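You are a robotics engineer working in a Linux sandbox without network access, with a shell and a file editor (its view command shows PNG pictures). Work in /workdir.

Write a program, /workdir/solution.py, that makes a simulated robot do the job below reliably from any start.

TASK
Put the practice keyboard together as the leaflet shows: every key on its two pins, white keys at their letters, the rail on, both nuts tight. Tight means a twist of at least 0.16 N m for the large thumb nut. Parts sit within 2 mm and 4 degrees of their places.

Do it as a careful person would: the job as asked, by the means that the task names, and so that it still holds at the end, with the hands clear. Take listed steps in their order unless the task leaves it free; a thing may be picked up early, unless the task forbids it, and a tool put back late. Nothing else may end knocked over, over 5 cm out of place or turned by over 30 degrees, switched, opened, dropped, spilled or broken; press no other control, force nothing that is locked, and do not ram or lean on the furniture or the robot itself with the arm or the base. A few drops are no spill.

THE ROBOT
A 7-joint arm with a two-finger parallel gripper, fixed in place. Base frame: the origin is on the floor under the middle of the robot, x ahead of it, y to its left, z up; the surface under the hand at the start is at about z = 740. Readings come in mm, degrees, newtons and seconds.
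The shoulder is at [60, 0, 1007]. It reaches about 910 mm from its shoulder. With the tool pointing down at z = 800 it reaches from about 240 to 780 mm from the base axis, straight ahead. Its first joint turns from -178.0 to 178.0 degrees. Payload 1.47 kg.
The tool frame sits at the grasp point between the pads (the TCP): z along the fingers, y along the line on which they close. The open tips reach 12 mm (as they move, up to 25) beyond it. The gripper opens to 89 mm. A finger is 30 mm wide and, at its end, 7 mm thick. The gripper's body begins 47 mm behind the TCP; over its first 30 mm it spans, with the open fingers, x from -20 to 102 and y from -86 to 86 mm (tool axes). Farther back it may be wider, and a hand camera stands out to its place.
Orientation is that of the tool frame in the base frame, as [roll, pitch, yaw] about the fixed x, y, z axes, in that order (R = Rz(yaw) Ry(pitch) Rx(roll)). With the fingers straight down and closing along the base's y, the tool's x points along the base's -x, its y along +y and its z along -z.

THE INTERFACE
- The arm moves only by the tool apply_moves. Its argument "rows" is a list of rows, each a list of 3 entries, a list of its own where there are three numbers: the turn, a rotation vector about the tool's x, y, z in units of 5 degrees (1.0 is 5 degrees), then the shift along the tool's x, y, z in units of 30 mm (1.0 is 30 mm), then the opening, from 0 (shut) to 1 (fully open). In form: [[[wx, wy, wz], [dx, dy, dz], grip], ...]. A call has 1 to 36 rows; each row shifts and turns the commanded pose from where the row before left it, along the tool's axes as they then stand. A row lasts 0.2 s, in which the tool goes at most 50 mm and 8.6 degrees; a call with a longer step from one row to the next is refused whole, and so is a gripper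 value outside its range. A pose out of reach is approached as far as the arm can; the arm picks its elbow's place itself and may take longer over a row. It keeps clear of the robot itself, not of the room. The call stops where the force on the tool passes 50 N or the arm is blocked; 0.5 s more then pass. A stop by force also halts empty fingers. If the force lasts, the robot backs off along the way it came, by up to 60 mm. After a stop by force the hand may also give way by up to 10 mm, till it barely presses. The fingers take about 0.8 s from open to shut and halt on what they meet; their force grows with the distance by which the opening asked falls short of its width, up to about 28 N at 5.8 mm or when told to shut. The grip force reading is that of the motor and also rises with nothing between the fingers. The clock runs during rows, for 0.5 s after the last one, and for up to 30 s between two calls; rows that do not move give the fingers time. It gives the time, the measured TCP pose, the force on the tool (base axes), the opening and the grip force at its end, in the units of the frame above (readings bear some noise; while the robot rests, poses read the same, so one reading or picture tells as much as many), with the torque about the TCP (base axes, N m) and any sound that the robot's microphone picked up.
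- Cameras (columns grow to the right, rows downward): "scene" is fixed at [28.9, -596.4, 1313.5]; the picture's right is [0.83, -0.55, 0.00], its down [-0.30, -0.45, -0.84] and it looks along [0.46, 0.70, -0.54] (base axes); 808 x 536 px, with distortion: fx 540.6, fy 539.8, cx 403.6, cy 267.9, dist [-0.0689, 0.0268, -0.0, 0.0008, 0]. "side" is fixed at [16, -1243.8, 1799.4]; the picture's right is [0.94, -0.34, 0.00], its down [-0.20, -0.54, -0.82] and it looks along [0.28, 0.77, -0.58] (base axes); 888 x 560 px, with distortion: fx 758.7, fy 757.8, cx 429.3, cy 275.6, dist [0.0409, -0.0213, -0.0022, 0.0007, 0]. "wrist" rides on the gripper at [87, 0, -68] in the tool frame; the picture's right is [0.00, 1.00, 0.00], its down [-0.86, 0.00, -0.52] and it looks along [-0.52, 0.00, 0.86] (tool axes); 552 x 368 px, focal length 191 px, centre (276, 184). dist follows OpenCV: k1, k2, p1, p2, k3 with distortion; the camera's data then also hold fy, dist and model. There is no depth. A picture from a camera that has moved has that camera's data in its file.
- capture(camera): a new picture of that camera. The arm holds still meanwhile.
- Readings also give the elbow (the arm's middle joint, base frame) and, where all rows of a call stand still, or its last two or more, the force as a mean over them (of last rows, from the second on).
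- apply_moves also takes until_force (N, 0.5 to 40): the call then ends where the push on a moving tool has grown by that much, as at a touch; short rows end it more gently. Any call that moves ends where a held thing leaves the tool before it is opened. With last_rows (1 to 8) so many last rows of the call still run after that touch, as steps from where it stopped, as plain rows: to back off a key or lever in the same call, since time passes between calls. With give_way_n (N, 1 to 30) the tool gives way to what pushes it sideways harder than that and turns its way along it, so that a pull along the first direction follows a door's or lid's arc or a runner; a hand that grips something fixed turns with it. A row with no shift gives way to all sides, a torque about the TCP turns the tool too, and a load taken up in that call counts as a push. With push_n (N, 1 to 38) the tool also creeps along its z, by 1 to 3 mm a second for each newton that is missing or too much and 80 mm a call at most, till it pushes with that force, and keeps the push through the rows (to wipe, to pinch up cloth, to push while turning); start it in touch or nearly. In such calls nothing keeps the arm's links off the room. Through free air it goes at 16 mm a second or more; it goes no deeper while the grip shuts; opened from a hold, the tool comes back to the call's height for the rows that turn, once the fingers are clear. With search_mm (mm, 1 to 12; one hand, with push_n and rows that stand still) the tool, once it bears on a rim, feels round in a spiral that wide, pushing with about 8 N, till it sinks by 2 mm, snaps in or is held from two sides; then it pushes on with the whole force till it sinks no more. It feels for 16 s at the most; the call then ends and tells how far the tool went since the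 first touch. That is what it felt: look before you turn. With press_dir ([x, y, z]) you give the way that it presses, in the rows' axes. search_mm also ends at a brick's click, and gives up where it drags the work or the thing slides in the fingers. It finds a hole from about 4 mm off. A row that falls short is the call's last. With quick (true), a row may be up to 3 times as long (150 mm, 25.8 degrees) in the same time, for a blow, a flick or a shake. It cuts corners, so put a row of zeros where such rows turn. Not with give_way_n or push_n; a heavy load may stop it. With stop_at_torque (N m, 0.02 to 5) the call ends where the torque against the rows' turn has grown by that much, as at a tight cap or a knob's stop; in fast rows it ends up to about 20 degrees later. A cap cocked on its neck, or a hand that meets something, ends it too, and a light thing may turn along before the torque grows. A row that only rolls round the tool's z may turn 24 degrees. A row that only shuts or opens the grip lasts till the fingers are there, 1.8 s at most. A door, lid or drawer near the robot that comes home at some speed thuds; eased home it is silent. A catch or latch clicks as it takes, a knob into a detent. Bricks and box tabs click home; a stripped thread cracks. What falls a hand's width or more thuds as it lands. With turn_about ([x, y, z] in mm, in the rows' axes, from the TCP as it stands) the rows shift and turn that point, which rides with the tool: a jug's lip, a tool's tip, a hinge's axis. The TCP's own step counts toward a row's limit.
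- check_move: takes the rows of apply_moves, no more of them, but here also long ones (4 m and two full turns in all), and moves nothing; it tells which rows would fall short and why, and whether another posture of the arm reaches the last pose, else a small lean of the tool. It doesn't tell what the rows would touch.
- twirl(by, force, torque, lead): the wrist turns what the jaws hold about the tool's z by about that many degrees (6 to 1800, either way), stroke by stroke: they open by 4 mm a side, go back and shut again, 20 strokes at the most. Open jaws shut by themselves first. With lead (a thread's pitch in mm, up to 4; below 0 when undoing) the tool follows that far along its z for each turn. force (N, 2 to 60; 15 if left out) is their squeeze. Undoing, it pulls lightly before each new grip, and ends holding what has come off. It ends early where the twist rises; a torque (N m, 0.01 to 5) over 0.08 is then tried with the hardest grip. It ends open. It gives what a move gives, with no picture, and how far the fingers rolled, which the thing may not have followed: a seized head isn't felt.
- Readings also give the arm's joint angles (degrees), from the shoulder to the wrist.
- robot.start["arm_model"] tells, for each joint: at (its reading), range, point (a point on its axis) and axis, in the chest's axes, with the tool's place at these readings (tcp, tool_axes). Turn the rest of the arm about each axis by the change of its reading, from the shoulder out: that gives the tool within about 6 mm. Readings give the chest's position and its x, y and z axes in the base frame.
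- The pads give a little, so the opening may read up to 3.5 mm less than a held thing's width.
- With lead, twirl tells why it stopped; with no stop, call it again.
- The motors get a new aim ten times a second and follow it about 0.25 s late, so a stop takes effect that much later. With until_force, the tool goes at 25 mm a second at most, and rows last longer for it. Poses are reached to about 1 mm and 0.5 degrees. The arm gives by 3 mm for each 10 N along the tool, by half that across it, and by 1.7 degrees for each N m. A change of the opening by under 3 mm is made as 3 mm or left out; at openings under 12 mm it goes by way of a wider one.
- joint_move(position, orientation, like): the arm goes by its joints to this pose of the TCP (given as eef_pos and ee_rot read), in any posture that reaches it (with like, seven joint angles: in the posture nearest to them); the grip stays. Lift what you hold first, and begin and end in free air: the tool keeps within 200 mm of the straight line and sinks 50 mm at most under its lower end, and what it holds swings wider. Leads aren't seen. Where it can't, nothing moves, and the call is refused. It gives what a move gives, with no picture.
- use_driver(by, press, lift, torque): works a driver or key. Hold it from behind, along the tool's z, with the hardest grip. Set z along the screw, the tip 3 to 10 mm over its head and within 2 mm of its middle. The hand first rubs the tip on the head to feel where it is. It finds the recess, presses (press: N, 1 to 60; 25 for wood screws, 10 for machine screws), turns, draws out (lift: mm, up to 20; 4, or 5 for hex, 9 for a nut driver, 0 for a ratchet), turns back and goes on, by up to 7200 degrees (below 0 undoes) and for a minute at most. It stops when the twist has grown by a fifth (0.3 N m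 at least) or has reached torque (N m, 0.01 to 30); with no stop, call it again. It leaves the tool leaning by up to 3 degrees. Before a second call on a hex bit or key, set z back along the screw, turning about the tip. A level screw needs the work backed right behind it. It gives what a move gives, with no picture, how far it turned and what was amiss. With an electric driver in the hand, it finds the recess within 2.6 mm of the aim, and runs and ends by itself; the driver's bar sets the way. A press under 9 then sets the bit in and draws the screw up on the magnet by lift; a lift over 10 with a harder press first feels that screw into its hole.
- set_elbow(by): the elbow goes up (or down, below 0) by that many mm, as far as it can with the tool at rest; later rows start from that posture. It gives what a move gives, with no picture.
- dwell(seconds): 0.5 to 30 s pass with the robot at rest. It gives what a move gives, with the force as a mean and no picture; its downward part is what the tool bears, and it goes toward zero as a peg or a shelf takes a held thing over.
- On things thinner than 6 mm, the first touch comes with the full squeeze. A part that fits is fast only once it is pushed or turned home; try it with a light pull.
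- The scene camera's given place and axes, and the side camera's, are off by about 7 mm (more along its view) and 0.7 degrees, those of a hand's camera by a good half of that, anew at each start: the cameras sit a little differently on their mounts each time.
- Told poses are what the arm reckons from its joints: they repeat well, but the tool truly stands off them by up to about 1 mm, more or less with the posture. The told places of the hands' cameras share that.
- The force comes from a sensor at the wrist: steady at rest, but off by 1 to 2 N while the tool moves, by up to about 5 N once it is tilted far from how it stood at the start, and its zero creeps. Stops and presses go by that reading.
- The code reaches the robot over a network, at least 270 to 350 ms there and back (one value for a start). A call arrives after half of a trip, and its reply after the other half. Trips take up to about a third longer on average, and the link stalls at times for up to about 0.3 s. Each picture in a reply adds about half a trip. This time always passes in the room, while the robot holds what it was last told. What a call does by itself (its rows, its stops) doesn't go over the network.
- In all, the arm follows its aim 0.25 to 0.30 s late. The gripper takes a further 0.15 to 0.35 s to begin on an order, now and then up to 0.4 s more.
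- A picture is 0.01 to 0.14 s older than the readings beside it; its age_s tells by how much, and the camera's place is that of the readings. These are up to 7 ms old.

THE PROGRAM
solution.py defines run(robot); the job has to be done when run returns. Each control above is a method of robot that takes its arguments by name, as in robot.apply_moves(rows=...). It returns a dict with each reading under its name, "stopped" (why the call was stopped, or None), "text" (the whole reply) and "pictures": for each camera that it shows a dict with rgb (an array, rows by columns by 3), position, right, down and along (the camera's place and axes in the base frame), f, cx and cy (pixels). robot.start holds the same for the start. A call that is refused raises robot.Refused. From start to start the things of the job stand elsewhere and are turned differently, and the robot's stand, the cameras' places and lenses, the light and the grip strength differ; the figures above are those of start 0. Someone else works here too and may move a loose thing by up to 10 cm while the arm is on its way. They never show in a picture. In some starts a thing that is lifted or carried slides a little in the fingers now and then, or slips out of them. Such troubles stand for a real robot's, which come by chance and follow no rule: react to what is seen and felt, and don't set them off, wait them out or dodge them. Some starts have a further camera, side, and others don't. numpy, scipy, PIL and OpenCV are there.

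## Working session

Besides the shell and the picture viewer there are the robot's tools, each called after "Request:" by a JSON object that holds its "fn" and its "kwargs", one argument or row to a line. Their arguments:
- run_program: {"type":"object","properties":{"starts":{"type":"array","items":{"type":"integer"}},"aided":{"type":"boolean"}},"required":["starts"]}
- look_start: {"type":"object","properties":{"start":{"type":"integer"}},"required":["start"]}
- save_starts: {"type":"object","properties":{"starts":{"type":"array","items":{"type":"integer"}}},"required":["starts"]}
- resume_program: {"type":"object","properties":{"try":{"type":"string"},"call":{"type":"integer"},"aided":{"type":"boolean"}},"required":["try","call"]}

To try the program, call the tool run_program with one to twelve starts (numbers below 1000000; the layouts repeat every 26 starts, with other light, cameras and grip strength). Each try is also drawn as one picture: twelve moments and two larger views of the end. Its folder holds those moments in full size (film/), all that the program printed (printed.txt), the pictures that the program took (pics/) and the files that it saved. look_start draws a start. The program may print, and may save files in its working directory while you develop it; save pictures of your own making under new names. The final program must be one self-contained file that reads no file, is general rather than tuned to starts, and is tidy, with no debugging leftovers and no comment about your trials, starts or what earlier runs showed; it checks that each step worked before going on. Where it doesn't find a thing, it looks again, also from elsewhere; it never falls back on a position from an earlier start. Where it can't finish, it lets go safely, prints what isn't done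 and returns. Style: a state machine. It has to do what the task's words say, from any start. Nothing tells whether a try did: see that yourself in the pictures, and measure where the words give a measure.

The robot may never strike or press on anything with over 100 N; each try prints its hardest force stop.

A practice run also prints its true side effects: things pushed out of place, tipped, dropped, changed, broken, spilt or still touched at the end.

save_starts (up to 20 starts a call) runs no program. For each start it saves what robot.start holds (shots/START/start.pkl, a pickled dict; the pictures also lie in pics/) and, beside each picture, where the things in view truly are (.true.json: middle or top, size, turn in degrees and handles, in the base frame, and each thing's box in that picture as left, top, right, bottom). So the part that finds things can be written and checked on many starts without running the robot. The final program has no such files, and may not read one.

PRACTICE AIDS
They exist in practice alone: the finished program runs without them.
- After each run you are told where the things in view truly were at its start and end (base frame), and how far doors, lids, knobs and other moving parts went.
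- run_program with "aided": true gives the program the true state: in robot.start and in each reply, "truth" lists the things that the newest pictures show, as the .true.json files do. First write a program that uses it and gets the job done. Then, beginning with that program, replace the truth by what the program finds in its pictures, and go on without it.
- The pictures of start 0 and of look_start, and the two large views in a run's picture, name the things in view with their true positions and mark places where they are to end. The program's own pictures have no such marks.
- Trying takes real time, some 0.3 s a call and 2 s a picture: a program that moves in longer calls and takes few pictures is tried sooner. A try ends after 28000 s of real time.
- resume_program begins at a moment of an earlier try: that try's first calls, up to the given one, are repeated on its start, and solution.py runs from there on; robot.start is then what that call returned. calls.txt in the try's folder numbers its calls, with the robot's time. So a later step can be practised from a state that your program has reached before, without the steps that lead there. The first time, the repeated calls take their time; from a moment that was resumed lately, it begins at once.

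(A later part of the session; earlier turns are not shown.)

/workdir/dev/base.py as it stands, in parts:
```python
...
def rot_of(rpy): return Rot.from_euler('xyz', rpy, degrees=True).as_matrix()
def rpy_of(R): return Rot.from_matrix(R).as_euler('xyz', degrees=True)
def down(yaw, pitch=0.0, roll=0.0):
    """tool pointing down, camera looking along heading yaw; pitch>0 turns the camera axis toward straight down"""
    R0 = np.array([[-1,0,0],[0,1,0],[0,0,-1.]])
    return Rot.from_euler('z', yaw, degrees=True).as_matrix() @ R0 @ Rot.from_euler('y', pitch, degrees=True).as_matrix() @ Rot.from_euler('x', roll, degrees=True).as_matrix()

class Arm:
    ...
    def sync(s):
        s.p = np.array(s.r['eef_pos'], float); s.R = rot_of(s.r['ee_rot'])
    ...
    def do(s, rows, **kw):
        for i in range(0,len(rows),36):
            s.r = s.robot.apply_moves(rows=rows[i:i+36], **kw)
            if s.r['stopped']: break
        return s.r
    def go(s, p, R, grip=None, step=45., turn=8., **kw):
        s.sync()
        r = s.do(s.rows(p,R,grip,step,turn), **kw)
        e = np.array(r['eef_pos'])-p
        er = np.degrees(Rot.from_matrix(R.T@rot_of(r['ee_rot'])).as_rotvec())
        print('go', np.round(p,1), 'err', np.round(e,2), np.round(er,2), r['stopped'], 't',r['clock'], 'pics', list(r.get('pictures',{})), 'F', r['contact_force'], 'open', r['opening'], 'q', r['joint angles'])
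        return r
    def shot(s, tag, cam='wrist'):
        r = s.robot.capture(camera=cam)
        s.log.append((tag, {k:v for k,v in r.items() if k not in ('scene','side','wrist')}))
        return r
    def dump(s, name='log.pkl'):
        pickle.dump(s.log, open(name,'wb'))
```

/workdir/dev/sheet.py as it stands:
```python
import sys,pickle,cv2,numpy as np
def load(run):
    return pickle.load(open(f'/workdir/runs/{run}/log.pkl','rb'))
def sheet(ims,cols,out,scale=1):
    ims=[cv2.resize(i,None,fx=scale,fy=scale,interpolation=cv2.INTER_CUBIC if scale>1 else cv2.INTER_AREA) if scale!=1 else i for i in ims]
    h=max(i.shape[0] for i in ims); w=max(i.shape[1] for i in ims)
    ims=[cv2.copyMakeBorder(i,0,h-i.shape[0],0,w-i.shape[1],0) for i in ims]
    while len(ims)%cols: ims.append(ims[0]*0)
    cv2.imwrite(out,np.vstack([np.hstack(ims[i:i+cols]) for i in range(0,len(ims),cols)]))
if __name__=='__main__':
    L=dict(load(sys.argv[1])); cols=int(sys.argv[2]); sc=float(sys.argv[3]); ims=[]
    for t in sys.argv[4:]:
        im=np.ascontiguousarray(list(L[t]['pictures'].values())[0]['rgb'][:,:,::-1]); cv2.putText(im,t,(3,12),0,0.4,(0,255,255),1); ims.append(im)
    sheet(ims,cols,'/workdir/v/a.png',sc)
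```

View /workdir/v/a.png

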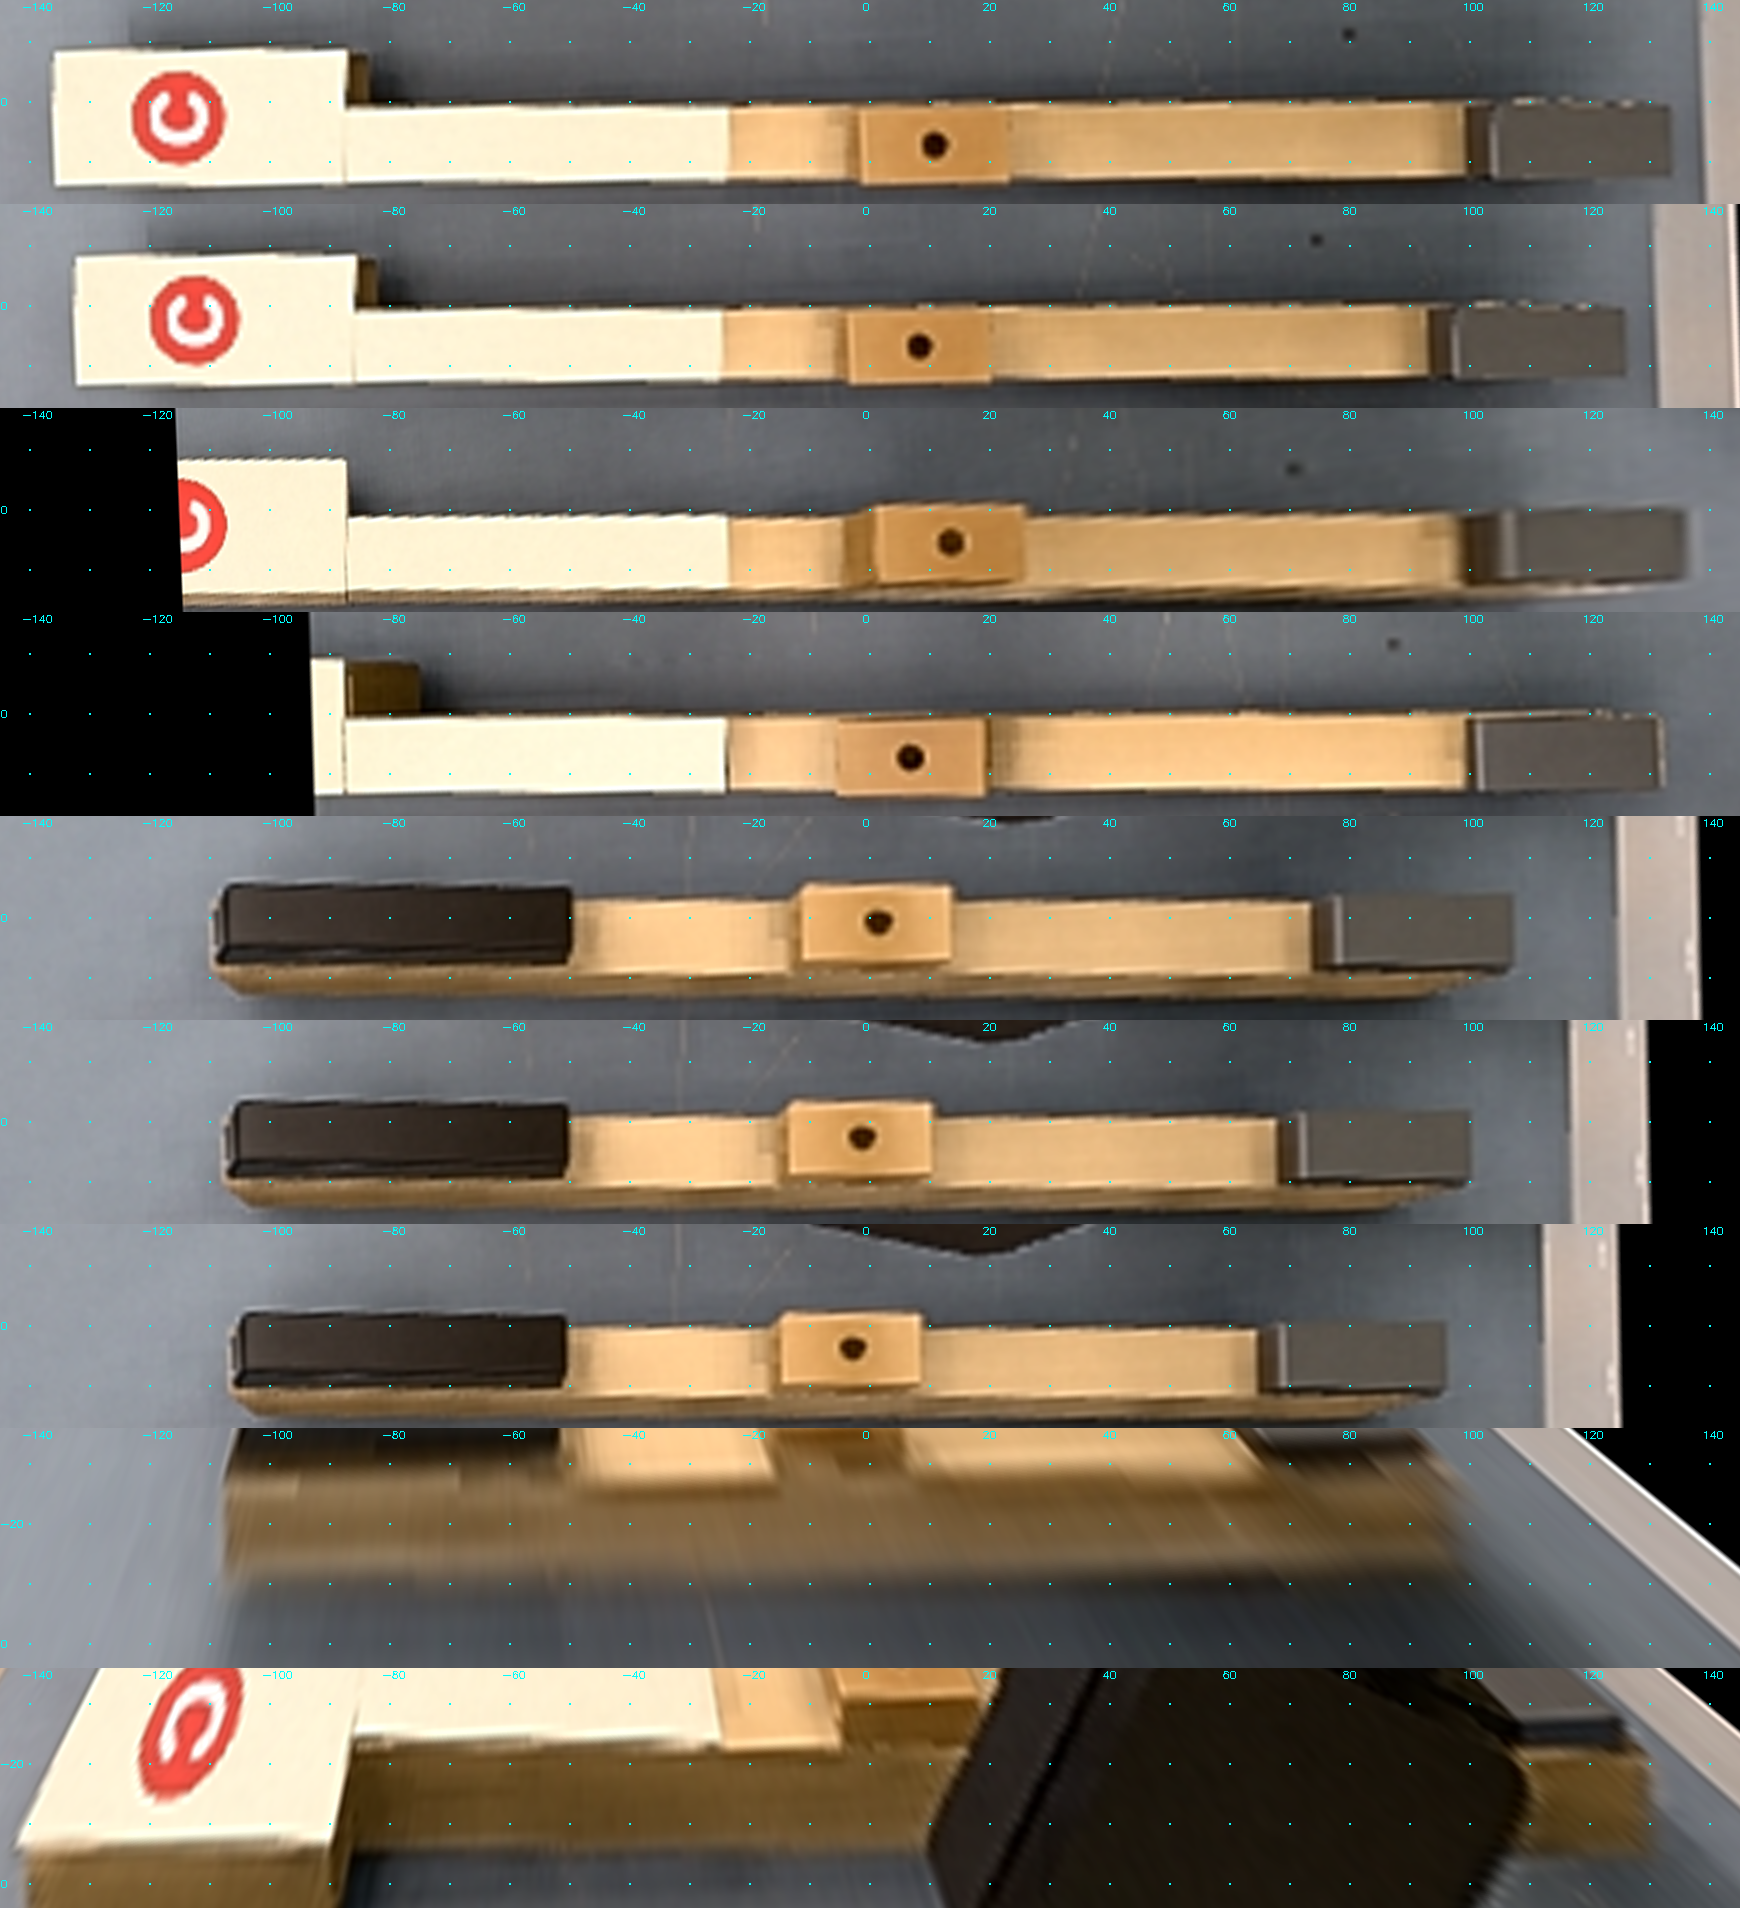

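```bash
cd /workdir/dev; cat > kin.py <<'EOF'
class Kin:
    def __init__(s, start):
        m = start['arm_model']; o = np.array(start['chest position']); A = np.array(start['chest axes']).T
        s.q0 = np.radians(m['at']); s.lim = np.radians(m['range'])
        s.pt = np.array(m['point']) @ A.T + o; s.ax = np.array(m['axis']) @ A.T
        s.ax /= np.linalg.norm(s.ax, axis=1)[:, None]
        s.p0 = np.array(start['eef_pos'], float); s.R0 = rot_of(start['ee_rot'])
    def fk(s, q):
        R = np.eye(3); t = np.zeros(3); pts=[]; axs=[]
        Q = Rot.from_rotvec(s.ax*(q-s.q0)[:,None]).as_matrix()
        for i in range(7):
            pts.append(R@s.pt[i]+t); axs.append(R@s.ax[i])
            t = t + R@(s.pt[i]-Q[i]@s.pt[i]); R = R@Q[i]
        return R@s.p0+t, R@s.R0, np.array(pts), np.array(axs)
    def ik(s, p, R, q3=0.0, seed=None):
        az = math.atan2(p[1], p[0]-60)
        q = np.array([az-0.8*q3, 0.2, q3, 1.9, 0, 1.0, 0]) if seed is None else np.array(seed)
        if seed is None:
            q[6] = (az - math.atan2(R[1,0],R[0,0]) + math.pi) % (2*math.pi) - math.pi
        free=[0,1,3,4,5,6]
        for it in range(60):
            pp, RR, pts, axs = s.fk(q)
            e = np.r_[(p-pp)/300, Rot.from_matrix(R@RR.T).as_rotvec()]
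            if np.abs(e).max()<3e-4: return q
            J = np.vstack([np.cross(axs, pp-pts).T/300, axs.T])[:,free]
            d = J.T@np.linalg.solve(J@J.T+1e-4*np.eye(6), e)
            q[free] += d*min(1,0.4/np.abs(d).max())
        return None
EOF
cat > t5.py <<'EOF'
exec(open('base.py').read()); exec(open('kin.py').read())
d=pickle.load(open('../shots/0/start.pkl','rb')); k=Kin(d)
np.set_printoptions(precision=1,suppress=True,linewidth=150)
print(k.fk(np.zeros(7))[2], k.fk(np.zeros(7))[0])
for z in (780,830,900,1000,1100):
  row=[]
  for pt in (0,5,10,15,20,25,30,40):
    r=500
    while True:
        q=k.ik(np.array([60+r,0,z]),down(180,pt))
        if q is None: break
        ql=q; r+=5
    row.append(r-5)
  print(z,row,np.degrees(ql))
print(down(180,20))
for r in (250,300,400,500,600,700): print(r,np.degrees(k.ik(np.array([60+r,0,780]),down(180,0))))
import json,glob
for s in range(26):
    T=max((json.load(open(f))['things'] for f in glob.glob(f'../shots/{s}/pics/*.true.json')),key=len)
    print(s,[(t['name'][:7],int(np.hypot(t['centre'][0]-60,t['centre'][1]))) for t in T if np.hypot(t['centre'][0]-60,t['centre'][1])>690 or 'frame' in t['name']])
EOF
python3 t5.py
```

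```text
[[  59.9    0.1 1007.1]
 [  59.9    0.1 1007.1]
 [  60.     0.1 1300.1]
 [ 112.4    0.  1300.1]
 [  34.9    0.1 1642.5]
 [  34.9    0.1 1642.5]
 [ -41.1    0.1 1739.6]] [ -41.1    0.2 1889.6]
780 [720, 745, 765, 785, 800, 820, 835, 860] [-0.  86.8  0.  24.3  0.1 28.9 -0. ]
830 [720, 740, 760, 780, 800, 820, 500, 860] [-0.  75.6  0.  36.9  0.1 27.6 -0. ]
900 [705, 730, 750, 775, 795, 815, 830, 575] [ -0.2  10.8   0.  136.2  -1.2  -7.    1. ]
1000 [675, 700, 725, 750, 770, 795, 815, 850] [-0.  63.1  0.  31.9  0.1 45.  -0. ]
1100 [625, 650, 680, 705, 730, 755, 780, 820] [-0.  53.5  0.  32.6  0.  53.9 -0. ]
[[ 0.9 -0.   0.3]
 [-0.  -1.  -0. ]
 [ 0.3  0.  -0.9]]
250 [ -0.  -18.9   0.  173.    0.   25.8  -0. ]
300 [ -0.   -8.4   0.  163.4   0.   25.   -0. ]
400 [ -0.    7.8   0.  143.6   0.   28.7  -0. ]
500 [ -0.   22.3   0.  121.6   0.   36.   -0. ]
600 [-0.  38.   0.  95.4  0.  46.6 -0. ]
700 [-0.  60.8  0.  54.6  0.  64.5  0. ]
0 [('key fra', 481), ('white d', 694), ('key sto', 790)]
1 [('key fra', 380), ('black k', 720), ('large t', 744)]
2 [('key fra', 539), ('white d', 749), ('key sto', 795), ('large t', 720), ('large t', 716)]
3 [('key fra', 431), ('white d', 747), ('key sto', 798), ('large t', 701)]
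4 [('key fra', 490), ('white d', 705), ('key sto', 720)]
5 [('key fra', 520), ('black k', 748), ('key sto', 702), ('large t', 758), ('large t', 797)]
6 [('key fra', 432), ('large t', 730)]
7 [('key fra', 455), ('white d', 762), ('key sto', 709), ('large t', 697)]
8 [('key fra', 468), ('white d', 710), ('large t', 692)]
9 [('key fra', 514), ('white d', 700), ('key sto', 729), ('large t', 774), ('large t', 698)]
10 [('key fra', 457), ('key sto', 728), ('large t', 742)]
11 [('key fra', 519), ('white d', 761), ('key sto', 744), ('large t', 714)]
12 [('key fra', 469), ('white d', 777), ('black k', 725), ('key sto', 728), ('large t', 691)]
13 [('key fra', 412)]
14 [('key fra', 404), ('black k', 692), ('large t', 690)]
15 [('key fra', 460), ('white d', 693), ('black k', 779), ('large t', 716)]
16 [('key fra', 355), ('white d', 706)]
17 [('key fra', 404), ('white d', 775), ('key sto', 694)]
18 [('key fra', 357)]
19 [('key fra', 457), ('large t', 790)]
20 [('key fra', 468), ('black k', 698), ('key sto', 755)]
21 [('key fra', 429), ('key sto', 703)]
22 [('key fra', 487), ('key sto', 690), ('large t', 715), ('large t', 724)]
23 [('key fra', 482), ('white d', 728), ('black k', 765), ('key sto', 745), ('large t', 746)]
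24 [('key fra', 489), ('white d', 755), ('key sto', 742)]
25 [('key fra', 371)]
```

```bash
cd /workdir; cat > dev/ex2.py <<'EOF'
def run(robot):
    a = Arm(robot); k=Kin(robot.start)
    def jm(p,R):
        q=k.ik(np.array(p,float),R)
        a.r=robot.joint_move(position=list(map(float,p)),orientation=list(rpy_of(R)),like=list(np.degrees(q))); a.sync()
        print('jm',p,np.round(np.degrees(q)),a.r['text'].replace('\n','; '))
    def pr(tag,r): print(tag,r['eef_pos'],r['ee_rot'],'F',r['contact_force'],r['torque'],'o',r['opening'],r['grip_force'],'t',r['clock'],r['stopped'])
    R=down(180)
    jm([480,-400,900],R)
    a.go([480,-400,800],R)
    # fine moves
    for d in (0,0,0.2,0.2,0.2,0.2,0.5,0.5,-0.3,-0.3,-0.3,1,-1,2,-2):
        r=robot.apply_moves(rows=[[[0,0,0],[0,d/30,0],1.0]]); pr(f'dy {d}',r)
    for d in (0.1,0.1,0.2,-0.2,-0.2):
        r=robot.apply_moves(rows=[[[0,0,d/5],[0,0,0],1.0]]); pr(f'rz {d}',r)
    a.r=r
    for g in (1.0,0.6,0.35,0.25,0.18,0.135,0.0):
        a.go([480,-400,785],R,g); 
        a.do([[[0,0,0],[0,0,0],g]]*3); pr('open',a.r)
        a.shot(f'g{g}')
        r=a.do([[[0,0,0],[0,0,2/30],g]]*25,until_force=3); pr(f'touch {g}',r); 
        if g==1.0: print(r['text'])
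        r=a.do([[[0,0,0],[0,0,0],g]]*2); pr(f'  rest',r)
    # black key
    h=math.radians(-4); eu=np.array([math.cos(h),math.sin(h),0]); c=np.array([461,-299,740.]); R=down(176)
    a.go([480,-400,830],R,0.3)
    p=c-eu*8+[0,0,23+21]
    a.go(p+[0,0,50],R,0.3); a.shot('pre1'); a.go(p+[0,0,15],R,0.3); a.shot('pre2'); a.go(p,R,0.3); a.shot('pre3')
    r=a.do([[[0,0,0],[0,0,0],0.0]]); pr('shut',r); a.grip=0; a.shot('held0')
    a.go(p+[0,0,40],R); a.shot('held1')
    a.go(p+[0,0,200],R); a.shot('held2'); a.shot('sc0','scene')
    sc=robot.start['pictures']['scene']; al=sc['along']
    P=sc['position']+al*190
    for i,(tw) in enumerate((0,-25,25)):
        z=-al; x=sc['right']; y=np.cross(z,x); Rr=np.array([x,y,z]).T@Rot.from_euler('x',tw,degrees=True).as_matrix()
        try:
            a.r=robot.joint_move(position=list(P),orientation=list(rpy_of(Rr))); pr('show',a.r)
            a.shot(f'under{i}','scene'); a.shot(f'underw{i}')
        except robot.Refused as e: print(e)
    a.dump()
EOF
cat dev/base.py dev/kin.py dev/ex2.py > solution.py
```

```text
(no output)
```

Request:
{"fn": "run_program", "kwargs": {
  "starts": [0]
}}

```text
start 0: the program ran to its end; ended at 101 s after 76 calls; force stops 0; side effects: octave ds is still touched; picture: runs/004_start0/film.png
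truly, at the start (base frame, mm): key frame middle [527.0, 119.0, 779.0], turned -98.0 degrees; white c key middle [479.0, -132.0, 753.0], turned -88.0 degrees; black key middle [521.0, 317.0, 755.0], turned -88.0 degrees; white d key middle [452.0, 573.0, 753.0], turned -72.0 degrees; black key middle [461.0, -299.0, 755.0], turned -94.0 degrees; white e key middle [475.0, 436.0, 753.0], turned -90.0 degrees; white f key middle [556.0, -238.0, 753.0], turned -86.0 degrees; black key middle [468.0, -36.0, 755.0], turned -89.0 degrees; white g key middle [495.0, 277.0, 753.0], turned -89.0 degrees; black key middle [494.0, -183.0, 755.0], turned -89.0 degrees; white a key middle [451.0, -77.0, 753.0], turned -92.0 degrees; black key middle [485.0, 472.0, 755.0], turned -92.0 degrees; white b key middle [460.0, 369.0, 753.0], turned -89.0 degrees; key stop rail middle [706.0, 456.0, 747.0], turned -130.0 degrees; large thumb nut middle [632.0, -45.0, 746.0], turned 37.0 degrees; large thumb nut middle [662.0, -171.0, 746.0], turned -28.0 degrees
truly, at the end (base frame, mm): key frame middle [527.0, 119.0, 779.0], turned -98.0 degrees; white c key middle [479.0, -132.0, 753.0], turned -88.0 degrees; black key middle [521.0, 317.0, 755.0], turned -88.0 degrees; white d key middle [452.0, 573.0, 753.0], turned -72.0 degrees; black key middle [109.0, -490.0, 1217.0], turned 55.0 degrees; white e key middle [475.0, 436.0, 753.0], turned -90.0 degrees; white f key middle [556.0, -238.0, 753.0], turned -86.0 degrees; black key middle [468.0, -36.0, 755.0], turned -89.0 degrees; white g key middle [495.0, 277.0, 753.0], turned -89.0 degrees; black key middle [494.0, -183.0, 755.0], turned -89.0 degrees; white a key middle [451.0, -77.0, 753.0], turned -92.0 degrees; black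 key middle [485.0, 472.0, 755.0], turned -92.0 degrees; white b key middle [460.0, 369.0, 753.0], turned -89.0 degrees; key stop rail middle [706.0, 456.0, 747.0], turned -130.0 degrees; large thumb nut middle [632.0, -45.0, 746.0], turned 37.0 degrees; large thumb nut middle [662.0, -171.0, 746.0], turned -28.0 degrees
.4  0.6  0.1] [-0.1  0.  -0. ] None t 68.7 pics [] F [-0.2, -0.4, 0.3] open 12.0 q [-42.3, 33.9, -1.5, 101.4, 1.1, 44.7, -44.3]
open [479.6, -399.4, 785.0] [179.9, 0.0, 0.0] F [-0.2, -0.3, 0.2] [0.05, -0.02, 0.0] o 12.0 0.0 t 70.2 None
touch 0.135 [479.6, -399.8, 766.0] [179.9, 0.0, 0.0] F [0.3, -0.4, 0.6] [0.05, 0.02, 0.01] o 12.0 0.2 t 73.8 stopped in row 11: the force on the tool changed by as much as was asked; the commanded pose now lies on the row's line, as far along as the tool got
  rest [479.5, -399.9, 766.0] [179.9, 0.0, 0.0] F [0.2, -0.4, 0.1] [0.08, 0.04, 0.01] o 12.0 0.1 t 75.0 None
go [ 480 -400  785] err [ 0.6  0.3 -0.2] [ 0.5 -0.  -0. ] None t 76.7 pics [] F [-0.2, -0.2, 0.2] open 0.0 q [-42.5, 34.4, -1.3, 100.6, 1.5, 45.4, -44.6]
open [480.6, -399.7, 784.8] [-179.5, 0.0, 0.0] F [-0.1, -0.1, 0.0] [0.01, 0.0, 0.0] o 0.0 22.9 t 78.2 None
touch 0.0 [480.5, -399.8, 765.1] [-179.5, 0.0, 0.0] F [-0.3, -0.1, 0.1] [0.04, -0.01, -0.01] o 0.0 22.6 t 82.0 stopped in row 13: the force on the tool changed by as much as was asked; the commanded pose now lies on the row's line, as far along as the tool got
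  rest [480.6, -399.9, 765.1] [-179.5, 0.0, 0.0] F [-0.2, 0.1, -0.1] [0.0, -0.01, 0.0] o 0.0 22.7 t 83.2 None
go [ 480 -400  830] err [0.1 0.9 0. ] [-0.1  0.2 -0.1] None t 84.7 pics [] F [0.0, -0.4, 0.3] open 26.8 q [-41.3, 29.5, -2.5, 100.3, 1.6, 50.0, -40.7]
go [ 453.  -298.4  834. ] err [-0.42 -0.66 -0.6 ] [-0.4 -0.4 -0. ] None t 86.1 pics [] F [0.2, -0.2, 0.3] open 26.8 q [-35.5, 15.0, -1.7, 121.7, -0.2, 43.5, -32.9]
go [ 453.  -298.4  799. ] err [0.08 0.64 0.8 ] [ 0.2 -0.  -0. ] None t 87.7 pics [] F [0.1, -0.6, -0.7] open 26.8 q [-35.8, 18.9, -1.4, 122.8, 1.0, 38.5, -33.9]
go [ 453.  -298.4  784. ] err [ 0.58  0.54 -0.4 ] [ 0.2 -0.  -0. ] None t 89.3 pics [] F [0.1, -0.2, 0.1] open 26.8 q [-35.8, 21.0, -1.4, 123.0, 1.1, 36.2, -34.0]
shut [453.6, -297.9, 784.0] [-179.8, 0.0, -4.0] F [0.2, -0.3, 0.1] [0.05, 0.06, 0.01] o 12.4 28.0 t 91.4 None
go [ 453.  -298.4  824. ] err [-0.52  0.14 -0.7 ] [ 0.   0.1 -0. ] None t 93.0 pics [] F [0.8, -0.5, -0.5] open 12.4 q [-35.7, 16.0, -1.6, 122.4, 0.8, 41.6, -33.9]
go [ 453.  -298.4  984. ] err [ 0.48 -0.76  0.7 ] [-0.2 -0.1 -0.1] None t 95.3 pics [] F [0.1, -0.4, -0.7] open 12.4 q [-34.8, 3.9, -2.4, 109.3, -0.1, 66.6, -33.3]
it found no way there; nothing moved
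it found no way there; nothing moved
show [116.9, -462.6, 1211.1] [82.2, 0.1, -33.4] F [0.1, -0.3, -1.0] [-0.05, 0.05, -0.03] o 12.4 27.7 t 99.9 None
```

```bash
cd /workdir; cut -c1-420 $(ls -d runs/* | tail -1)/printed.txt
```

```text
jm [480, -400, 900] [-44.  24.   0.  96.   0.  60. -44.] clock: 3.1; eef_pos: [480.1, -400.6, 900.1]; ee_rot: [179.9, -0.1, 0.0]; contact_force: [0.1, -0.2, 0.2]; torque: [0.02, 0.01, 0.0]; opening: 88.8; grip_force: 0.0; joint angles: [-42.8, 24.4, -1.0, 95.8, 0.5, 59.6, -44.0]; elbow: [183.0, -115.9, 1252.0]; chest position: [-0.1, 0.1, 1007.1]; chest axes: [[1.0, -0.0001, 0.0], [0.0001, 1.0, 0.0], [0.0, 0.0, 1.0]]
go [ 480 -400  800] err [ 0.   1.  -0.4] [ 0.  -0.1 -0. ] None t 4.5 pics [] F [0.0, -0.2, 0.0] open 88.8 q [-42.5, 32.5, -1.2, 101.0, 0.8, 46.5, -44.1]
dy 0 [479.7, -399.3, 799.9] [-180.0, 0.0, 0.0] F [-0.1, -0.2, 0.2] [0.03, 0.0, 0.0] o 88.8 0.0 t 5.6 None
dy 0 [479.7, -399.3, 799.9] [-180.0, 0.0, 0.0] F [-0.1, -0.2, 0.1] [0.03, 0.01, 0.0] o 88.8 0.0 t 6.7 None
dy 0.2 [479.7, -399.3, 799.9] [-180.0, 0.0, 0.0] F [0.1, -0.2, 0.2] [0.03, 0.04, -0.01] o 88.8 0.0 t 7.8 None
dy 0.2 [479.7, -399.3, 799.9] [-180.0, 0.0, 0.0] F [0.1, -0.2, 0.2] [0.03, 0.02, 0.0] o 88.8 0.0 t 8.8 None
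dy 0.2 [479.7, -399.3, 799.9] [-180.0, 0.0, 0.0] F [0.0, -0.1, 0.1] [0.0, 0.01, -0.01] o 88.8 0.0 t 9.9 None
dy 0.2 [479.7, -399.3, 799.9] [-180.0, 0.0, 0.0] F [-0.1, -0.1, 0.2] [0.01, 0.0, 0.0] o 88.8 0.1 t 11.0 None
dy 0.5 [479.7, -400.7, 800.0] [-180.0, 0.1, 0.0] F [0.3, -0.3, 0.1] [0.05, 0.06, -0.01] o 88.8 0.1 t 12.0 None
dy 0.5 [479.7, -400.7, 800.1] [-180.0, 0.0, 0.0] F [0.1, -0.3, 0.2] [0.03, 0.03, -0.01] o 88.8 0.0 t 13.1 None
dy -0.3 [479.7, -400.7, 800.1] [-180.0, 0.0, 0.0] F [0.1, -0.1, 0.1] [0.01, 0.03, -0.01] o 88.8 0.1 t 14.2 None
dy -0.3 [479.7, -400.7, 800.1] [-180.0, 0.0, 0.0] F [0.2, -0.2, 0.0] [0.03, 0.05, -0.01] o 88.8 0.0 t 15.2 None
dy -0.3 [479.7, -400.7, 800.1] [-180.0, 0.0, 0.0] F [0.1, -0.2, 0.0] [0.02, 0.02, -0.01] o 88.8 0.0 t 16.3 None
dy 1 [479.7, -400.7, 800.1] [-180.0, 0.0, 0.0] F [0.0, -0.2, 0.1] [0.02, 0.02, -0.01] o 88.8 0.0 t 17.4 None
dy -1 [479.8, -400.7, 800.1] [-180.0, 0.0, 0.0] F [0.2, -0.1, 0.2] [0.0, 0.05, 0.0] o 88.8 0.0 t 18.4 None
dy 2 [480.0, -402.3, 799.8] [-180.0, 0.1, 0.0] F [0.0, -0.1, 0.1] [0.03, 0.02, 0.0] o 88.8 0.0 t 19.5 None
dy -2 [479.8, -400.6, 799.8] [-180.0, 0.0, 0.0] F [0.0, -0.3, 0.1] [0.04, 0.01, 0.0] o 88.8 0.1 t 20.6 None
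rz 0.1 [479.7, -400.6, 799.7] [-180.0, 0.0, 0.0] F [0.0, 0.0, 0.1] [0.01, 0.01, 0.0] o 88.8 0.1 t 21.6 None
rz 0.1 [479.7, -400.6, 799.7] [-180.0, 0.0, 0.0] F [-0.1, -0.3, 0.0] [0.05, 0.0, 0.0] o 88.8 0.0 t 22.7 None
rz 0.2 [479.7, -400.6, 799.7] [180.0, 0.0, -0.5] F [-0.2, -0.1, 0.2] [0.01, -0.02, 0.0] o 88.8 0.2 t 23.8 None
rz -0.2 [479.7, -400.6, 799.7] [180.0, 0.0, -0.5] F [-0.1, -0.1, 0.1] [0.01, -0.02, 0.0] o 88.8 0.0 t 24.9 None
rz -0.2 [479.7, -400.6, 799.7] [-180.0, 0.0, 0.0] F [0.0, 0.1, 0.0] [-0.02, 0.01, 0.0] o 88.8 0.1 t 25.9 None
go [ 480 -400  785] err [0.2 0.1 0.4] [ 0.  -0.1 -0. ] None t 27.0 pics [] F [0.0, 0.0, 0.1] open 88.8 q [-42.5, 34.1, -1.2, 101.1, 0.8, 44.9, -44.1]
open [480.0, -399.8, 785.5] [-180.0, 0.1, 0.0] F [-0.2, 0.0, 0.3] [0.01, -0.01, -0.02] o 88.8 0.1 t 28.5 None
touch 1.0 [479.7, -400.0, 752.9] [179.9, 0.0, 0.0] F [-0.4, -0.1, 0.6] [0.04, -0.04, -0.01] o 88.8 0.3 t 33.4 stopped in row 18: the force on the tool changed by as much as was asked; the commanded pose now lies on the row's line, as far along as the tool got
clock: 33.4
eef_pos: [479.7, -400.0, 752.9]
ee_rot: [179.9, 0.0, 0.0]
contact_force: [-0.4, -0.1, 0.6]
torque: [0.04, -0.04, -0.01]
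opening: 88.8
grip_force: 0.3
joint angles: [-42.6, 37.6, -1.2, 101.3, 0.9, 41.0, -44.2]
elbow: [222.1, -150.1, 1207.0]
joints allow a turn about the tool's z of: [250.0, -160.0]
chest position: [-0.1, 0.1, 1007.1]
chest axes: [[1.0, 0.0, 0.0], [0.0, 1.0, 0.0], [0.0, 0.0, 1.0]]
stopped in row 18: the force on the tool changed by as much as was asked; the commanded pose now lies on the row's line, as far along as the tool got
  rest [479.8, -400.1, 753.0] [179.9, 0.1, 0.0] F [-0.1, -0.1, 0.2] [0.02, -0.01, -0.01] o 88.8 0.0 t 34.7 None
go [ 480 -400  785] err [0.1 0.7 0.5] [-0.1  0.  -0. ] None t 36.3 pics [] F [-0.3, -0.3, -0.1] open 52.8 q [-42.4, 34.0, -1.2, 101.2, 0.9, 44.8, -44.1]
open [480.1, -399.3, 785.4] [179.9, 0.0, 0.0] F [-0.3, -0.4, 0.0] [0.06, -0.04, 0.0] o 52.8 0.1 t 37.8 None
touch 0.6 [480.4, -399.7, 763.3] [179.9, 0.1, 0.0] F [-0.4, 0.0, 0.4] [-0.01, -0.05, -0.01] o 52.8 0.2 t 41.7 stopped in row 13: the force on the tool changed by as much as was asked; the commanded pose now lies on the row's line, as far along as the tool got
  rest [480.4, -399.7, 763.3] [179.9, 0.1, 0.0] F [-0.4, 0.0, 0.5] [0.0, -0.04, -0.01] o 52.8 0.1 t 43.0 None
go [ 480 -400  785] err [-0.3  0.7 -0.3] [ 0.3  0.2 -0. ] None t 44.6 pics [] F [-0.2, -0.1, -0.1] open 30.8 q [-42.8, 34.0, -1.0, 101.3, 1.4, 44.8, -44.6]
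open [479.6, -399.2, 784.6] [-179.7, -0.2, 0.0] F [-0.3, -0.2, 0.0] [0.05, -0.01, -0.01] o 30.8 0.0 t 46.1 None
touch 0.35 [479.8, -399.5, 765.8] [-179.7, -0.2, 0.0] F [-0.2, 0.1, 0.2] [0.02, -0.01, 0.0] o 30.8 0.0 t 49.7 stopped in row 12: the force on the tool changed by as much as was asked; the commanded pose now lies on the row's line, as far along as the tool got
  rest [479.8, -399.7, 765.8] [-179.7, -0.2, 0.0] F [-0.1, 0.0, -0.1] [0.02, 0.0, 0.0] o 30.8 0.0 t 51.0 None
go [ 480 -400  785] err [ 0.1  0.1 -0.6] [-0.1  0.  -0. ] None t 52.6 pics [] F [0.0, 0.0, 0.0] open 22.0 q [-42.4, 34.1, -1.4, 101.1, 1.0, 44.7, -44.2]
open [480.1, -399.9, 784.3] [179.9, 0.0, 0.0] F [0.1, 0.0, 0.0] [0.02, 0.02, -0.01] o 22.0 0.0 t 54.1 None
touch 0.25 [480.2, -400.4, 765.9] [179.9, 0.0, 0.0] F [-0.4, 0.1, 0.5] [0.02, -0.02, -0.01] o 22.0 0.1 t 57.8 stopped in row 12: the force on the tool changed by as much as was asked; the commanded pose now lies on the row's line, as far along as the tool got
  rest [480.2, -400.5, 765.9] [179.9, 0.0, 0.0] F [-0.3, -0.1, 0.1] [0.01, -0.03, 0.0] o 22.0 0.1 t 59.0 None
go [ 480 -400  785] err [-0.6  0.3  0.1] [-0.1  0.  -0. ] None t 60.7 pics [] F [0.1, -0.1, -0.1] open 16.0 q [-42.3, 33.9, -1.4, 101.3, 1.0, 44.7, -44.3]
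open [479.4, -399.7, 784.9] [179.9, 0.0, 0.0] F [0.1, -0.2, -0.2] [0.03, 0.03, 0.0] o 16.0 0.1 t 62.1 None
touch 0.18 [479.7, -399.8, 765.9] [179.9, 0.0, 0.0] F [-0.3, 0.0, 0.8] [0.03, -0.01, 0.01] o 16.0 0.1 t 65.8 stopped in row 12: the force on the tool changed by as much as was asked; the commanded pose now lies on the row's line, as far along as the tool got
  rest [479.8, -399.9, 765.9] [179.9, 0.0, 0.0] F [-0.3, -0.2, 0.5] [0.05, -0.03, 0.0] o 16.0 0.0 t 67.1 None
go [ 480 -400  785] err [-0.4  0.6  0.1] [-0.1  0.  -0. ] None t 68.7 pics [] F [-0.2, -0.4, 0.3] open 12.0 q [-42.3, 33.9, -1.5, 101.4, 1.1, 44.7, -44.3]
open [479.6, -399.4, 785.0] [179.9, 0.0, 0.0] F [-0.2, -0.3, 0.2] [0.05, -0.02, 0.0] o 12.0 0.0 t 70.2 None
touch 0.135 [479.6, -399.8, 766.0] [179.9, 0.0, 0.0] F [0.3, -0.4, 0.6] [0.05, 0.02, 0.01] o 12.0 0.2 t 73.8 stopped in row 11: the force on the tool changed by as much as was asked; the commanded pose now lies on the row's line, as far along as the tool got
  rest [479.5, -399.9, 766.0] [179.9, 0.0, 0.0] F [0.2, -0.4, 0.1] [0.08, 0.04, 0.01] o 12.0 0.1 t 75.0 None
go [ 480 -400  785] err [ 0.6  0.3 -0.2] [ 0.5 -0.  -0. ] None t 76.7 pics [] F [-0.2, -0.2, 0.2] open 0.0 q [-42.5, 34.4, -1.3, 100.6, 1.5, 45.4, -44.6]
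open [480.6, -399.7, 784.8] [-179.5, 0.0, 0.0] F [-0.1, -0.1, 0.0] [0.01, 0.0, 0.0] o 0.0 22.9 t 78.2 None
touch 0.0 [480.5, -399.8, 765.1] [-179.5, 0.0, 0.0] F [-0.3, -0.1, 0.1] [0.04, -0.01, -0.01] o 0.0 22.6 t 82.0 stopped in row 13: the force on the tool changed by as much as was asked; the commanded pose now lies on the row's line, as far along as the tool got
  rest [480.6, -399.9, 765.1] [-179.5, 0.0, 0.0] F [-0.2, 0.1, -0.1] [0.0, -0.01, 0.0] o 0.0 22.7 t 83.2 None
go [ 480 -400  830] err [0.1 0.9 0. ] [-0.1  0.2 -0.1] None t 84.7 pics [] F [0.0, -0.4, 0.3] open 26.8 q [-41.3, 29.5, -2.5, 100.3, 1.6, 50.0, -40.7]
go [ 453.  -298.4  834. ] err [-0.42 -0.66 -0.6 ] [-0.4 -0.4 -0. ] None t 86.1 pics [] F [0.2, -0.2, 0.3] open 26.8 q [-35.5, 15.0, -1.7, 121.7, -0.2, 43.5, -32.9]
go [ 453.  -298.4  799. ] err [0.08 0.64 0.8 ] [ 0.2 -0.  -0. ] None t 87.7 pics [] F [0.1, -0.6, -0.7] open 26.8 q [-35.8, 18.9, -1.4, 122.8, 1.0, 38.5, -33.9]
go [ 453.  -298.4  784. ] err [ 0.58  0.54 -0.4 ] [ 0.2 -0.  -0. ] None t 89.3 pics [] F [0.1, -0.2, 0.1] open 26.8 q [-35.8, 21.0, -1.4, 123.0, 1.1, 36.2, -34.0]
shut [453.6, -297.9, 784.0] [-179.8, 0.0, -4.0] F [0.2, -0.3, 0.1] [0.05, 0.06, 0.01] o 12.4 28.0 t 91.4 None
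go [ 453.  -298.4  824. ] err [-0.52  0.14 -0.7 ] [ 0.   0.1 -0. ] None t 93.0 pics [] F [0.8, -0.5, -0.5] open 12.4 q [-35.7, 16.0, -1.6, 122.4, 0.8, 41.6, -33.9]
go [ 453.  -298.4  984. ] err [ 0.48 -0.76  0.7 ] [-0.2 -0.1 -0.1] None t 95.3 pics [] F [0.1, -0.4, -0.7] open 12.4 q [-34.8, 3.9, -2.4, 109.3, -0.1, 66.6, -33.3]
it found no way there; nothing moved
it found no way there; nothing moved
show [116.9, -462.6, 1211.1] [82.2, 0.1, -33.4] F [0.1, -0.3, -1.0] [-0.05, 0.05, -0.03] o 12.4 27.7 t 99.9 None
```

```bash
cd /workdir; cat > dev/t6.py <<'EOF'
from sheet import *
L=dict(load('004_start0')); print(list(L))
g=lambda t: np.ascontiguousarray(list(L[t]['pictures'].values())[0]['rgb'][:,:,::-1])
a=cv2.resize(g('under2')[100:420],None,fx=2,fy=2,interpolation=cv2.INTER_CUBIC)
b=np.hstack([g(t) for t in ('pre2','held0','held1')])
cv2.imwrite('/workdir/v/a.png',np.vstack([cv2.copyMakeBorder(a,0,0,0,40,0),b]))
EOF
cd dev; python3 t6.py
```

```text
['g1.0', 'g0.6', 'g0.35', 'g0.25', 'g0.18', 'g0.135', 'g0.0', 'pre1', 'pre2', 'pre3', 'held0', 'held1', 'held2', 'sc0', 'under2', 'underw2']
```

View /workdir/v/a.png

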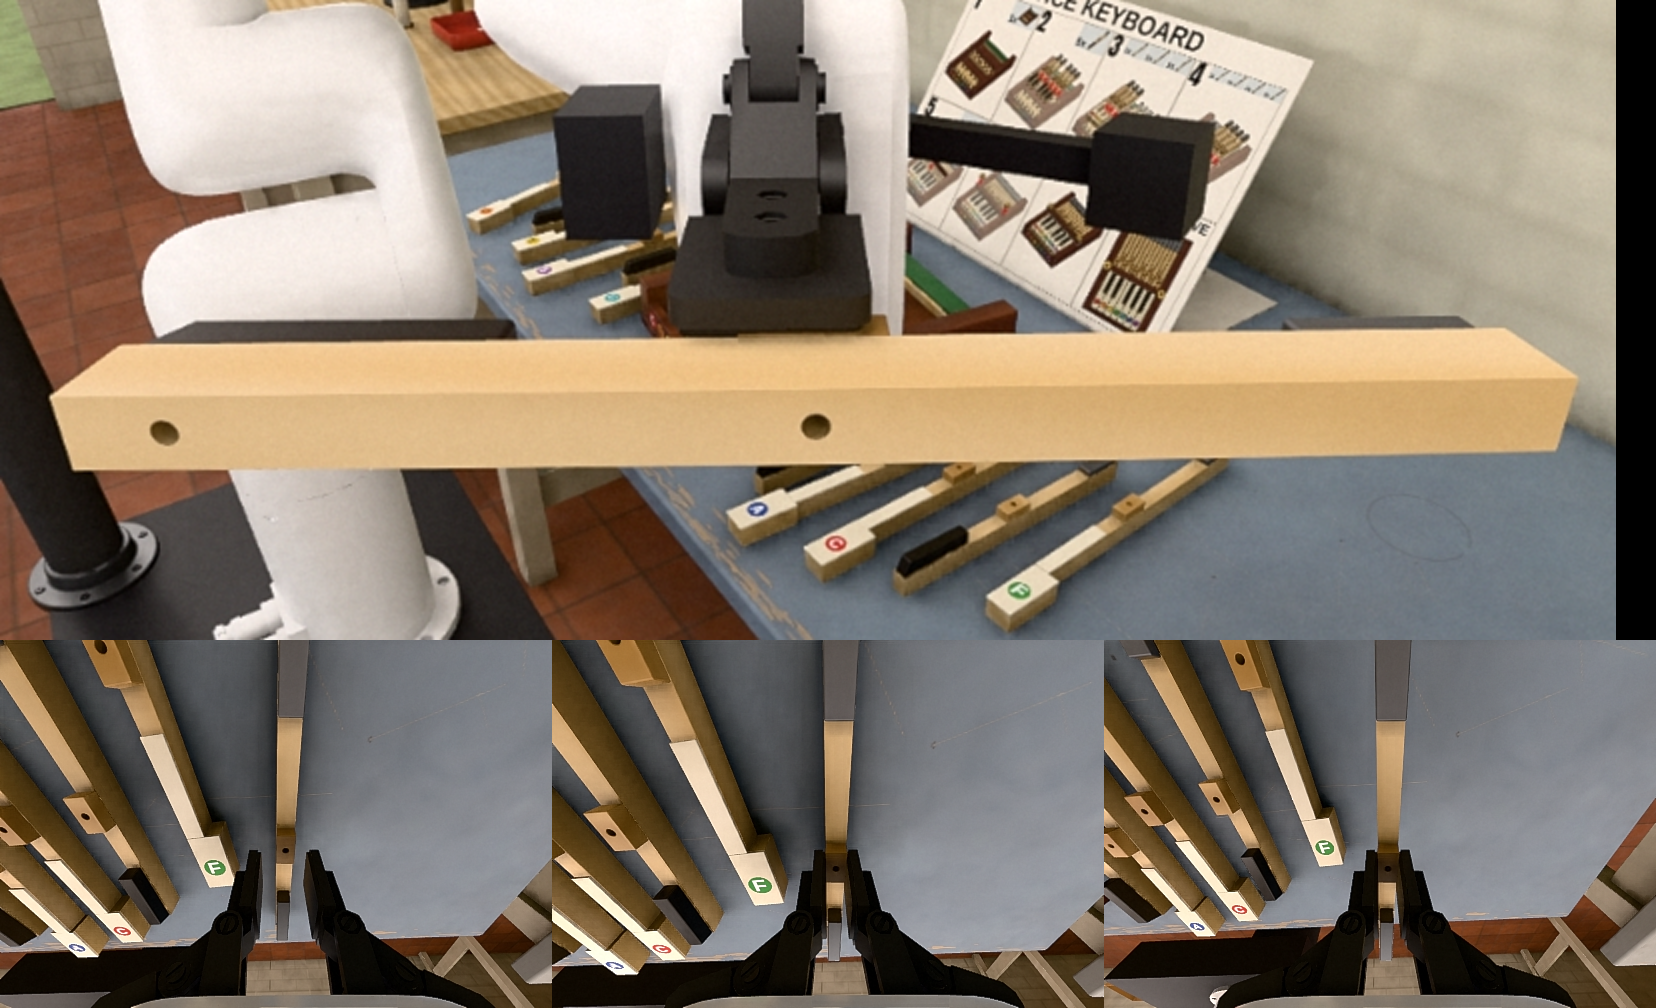

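```bash
cd /workdir/dev; cat > t7.py <<'EOF'
exec(open('base.py').read())
from sheet import *
import re
# nominal mount from logs
T=[];RR=[]
for s in range(26):
    d=pickle.load(open(f'../shots/{s}/start.pkl','rb')); p=d['pictures']['wrist']
    R=np.array(d['arm_model']['tool_axes']).T; R=rot_of(d['ee_rot'])
    T.append(R.T@(p['position']-d['eef_pos'])); RR.append(R.T@np.array([p['right'],p['down'],p['along']]).T)
print(np.mean(T,0),np.std(T,0)); print(np.mean(RR,0)); print(np.degrees(np.arctan2(-np.mean(RR,0)[0,2],np.mean(RR,0)[2,2])))
L=dict(load('004_start0'))
g=lambda t: np.ascontiguousarray(list(L[t]['pictures'].values())[0]['rgb'][:,:,::-1])
ims=[(255*(g(t)[180:,100:460]/255.)**0.55).astype(np.uint8) for t in ('g1.0','g0.6','g0.35','g0.135')]
sheet(ims,2,'/workdir/v/a.png',2.2)
EOF
python3 t7.py
```

```text
[ 86.74610765   0.18392539 -68.07341248] [0.71582394 0.6820095  0.14815849]
[[ 2.83244847e-04 -8.55947845e-01 -5.17084081e-01]
 [ 1.00000254e+00  3.51046083e-04 -4.86157572e-05]
 [ 2.20166304e-04 -5.17085890e-01  8.55943366e-01]]
31.136600385824035
```

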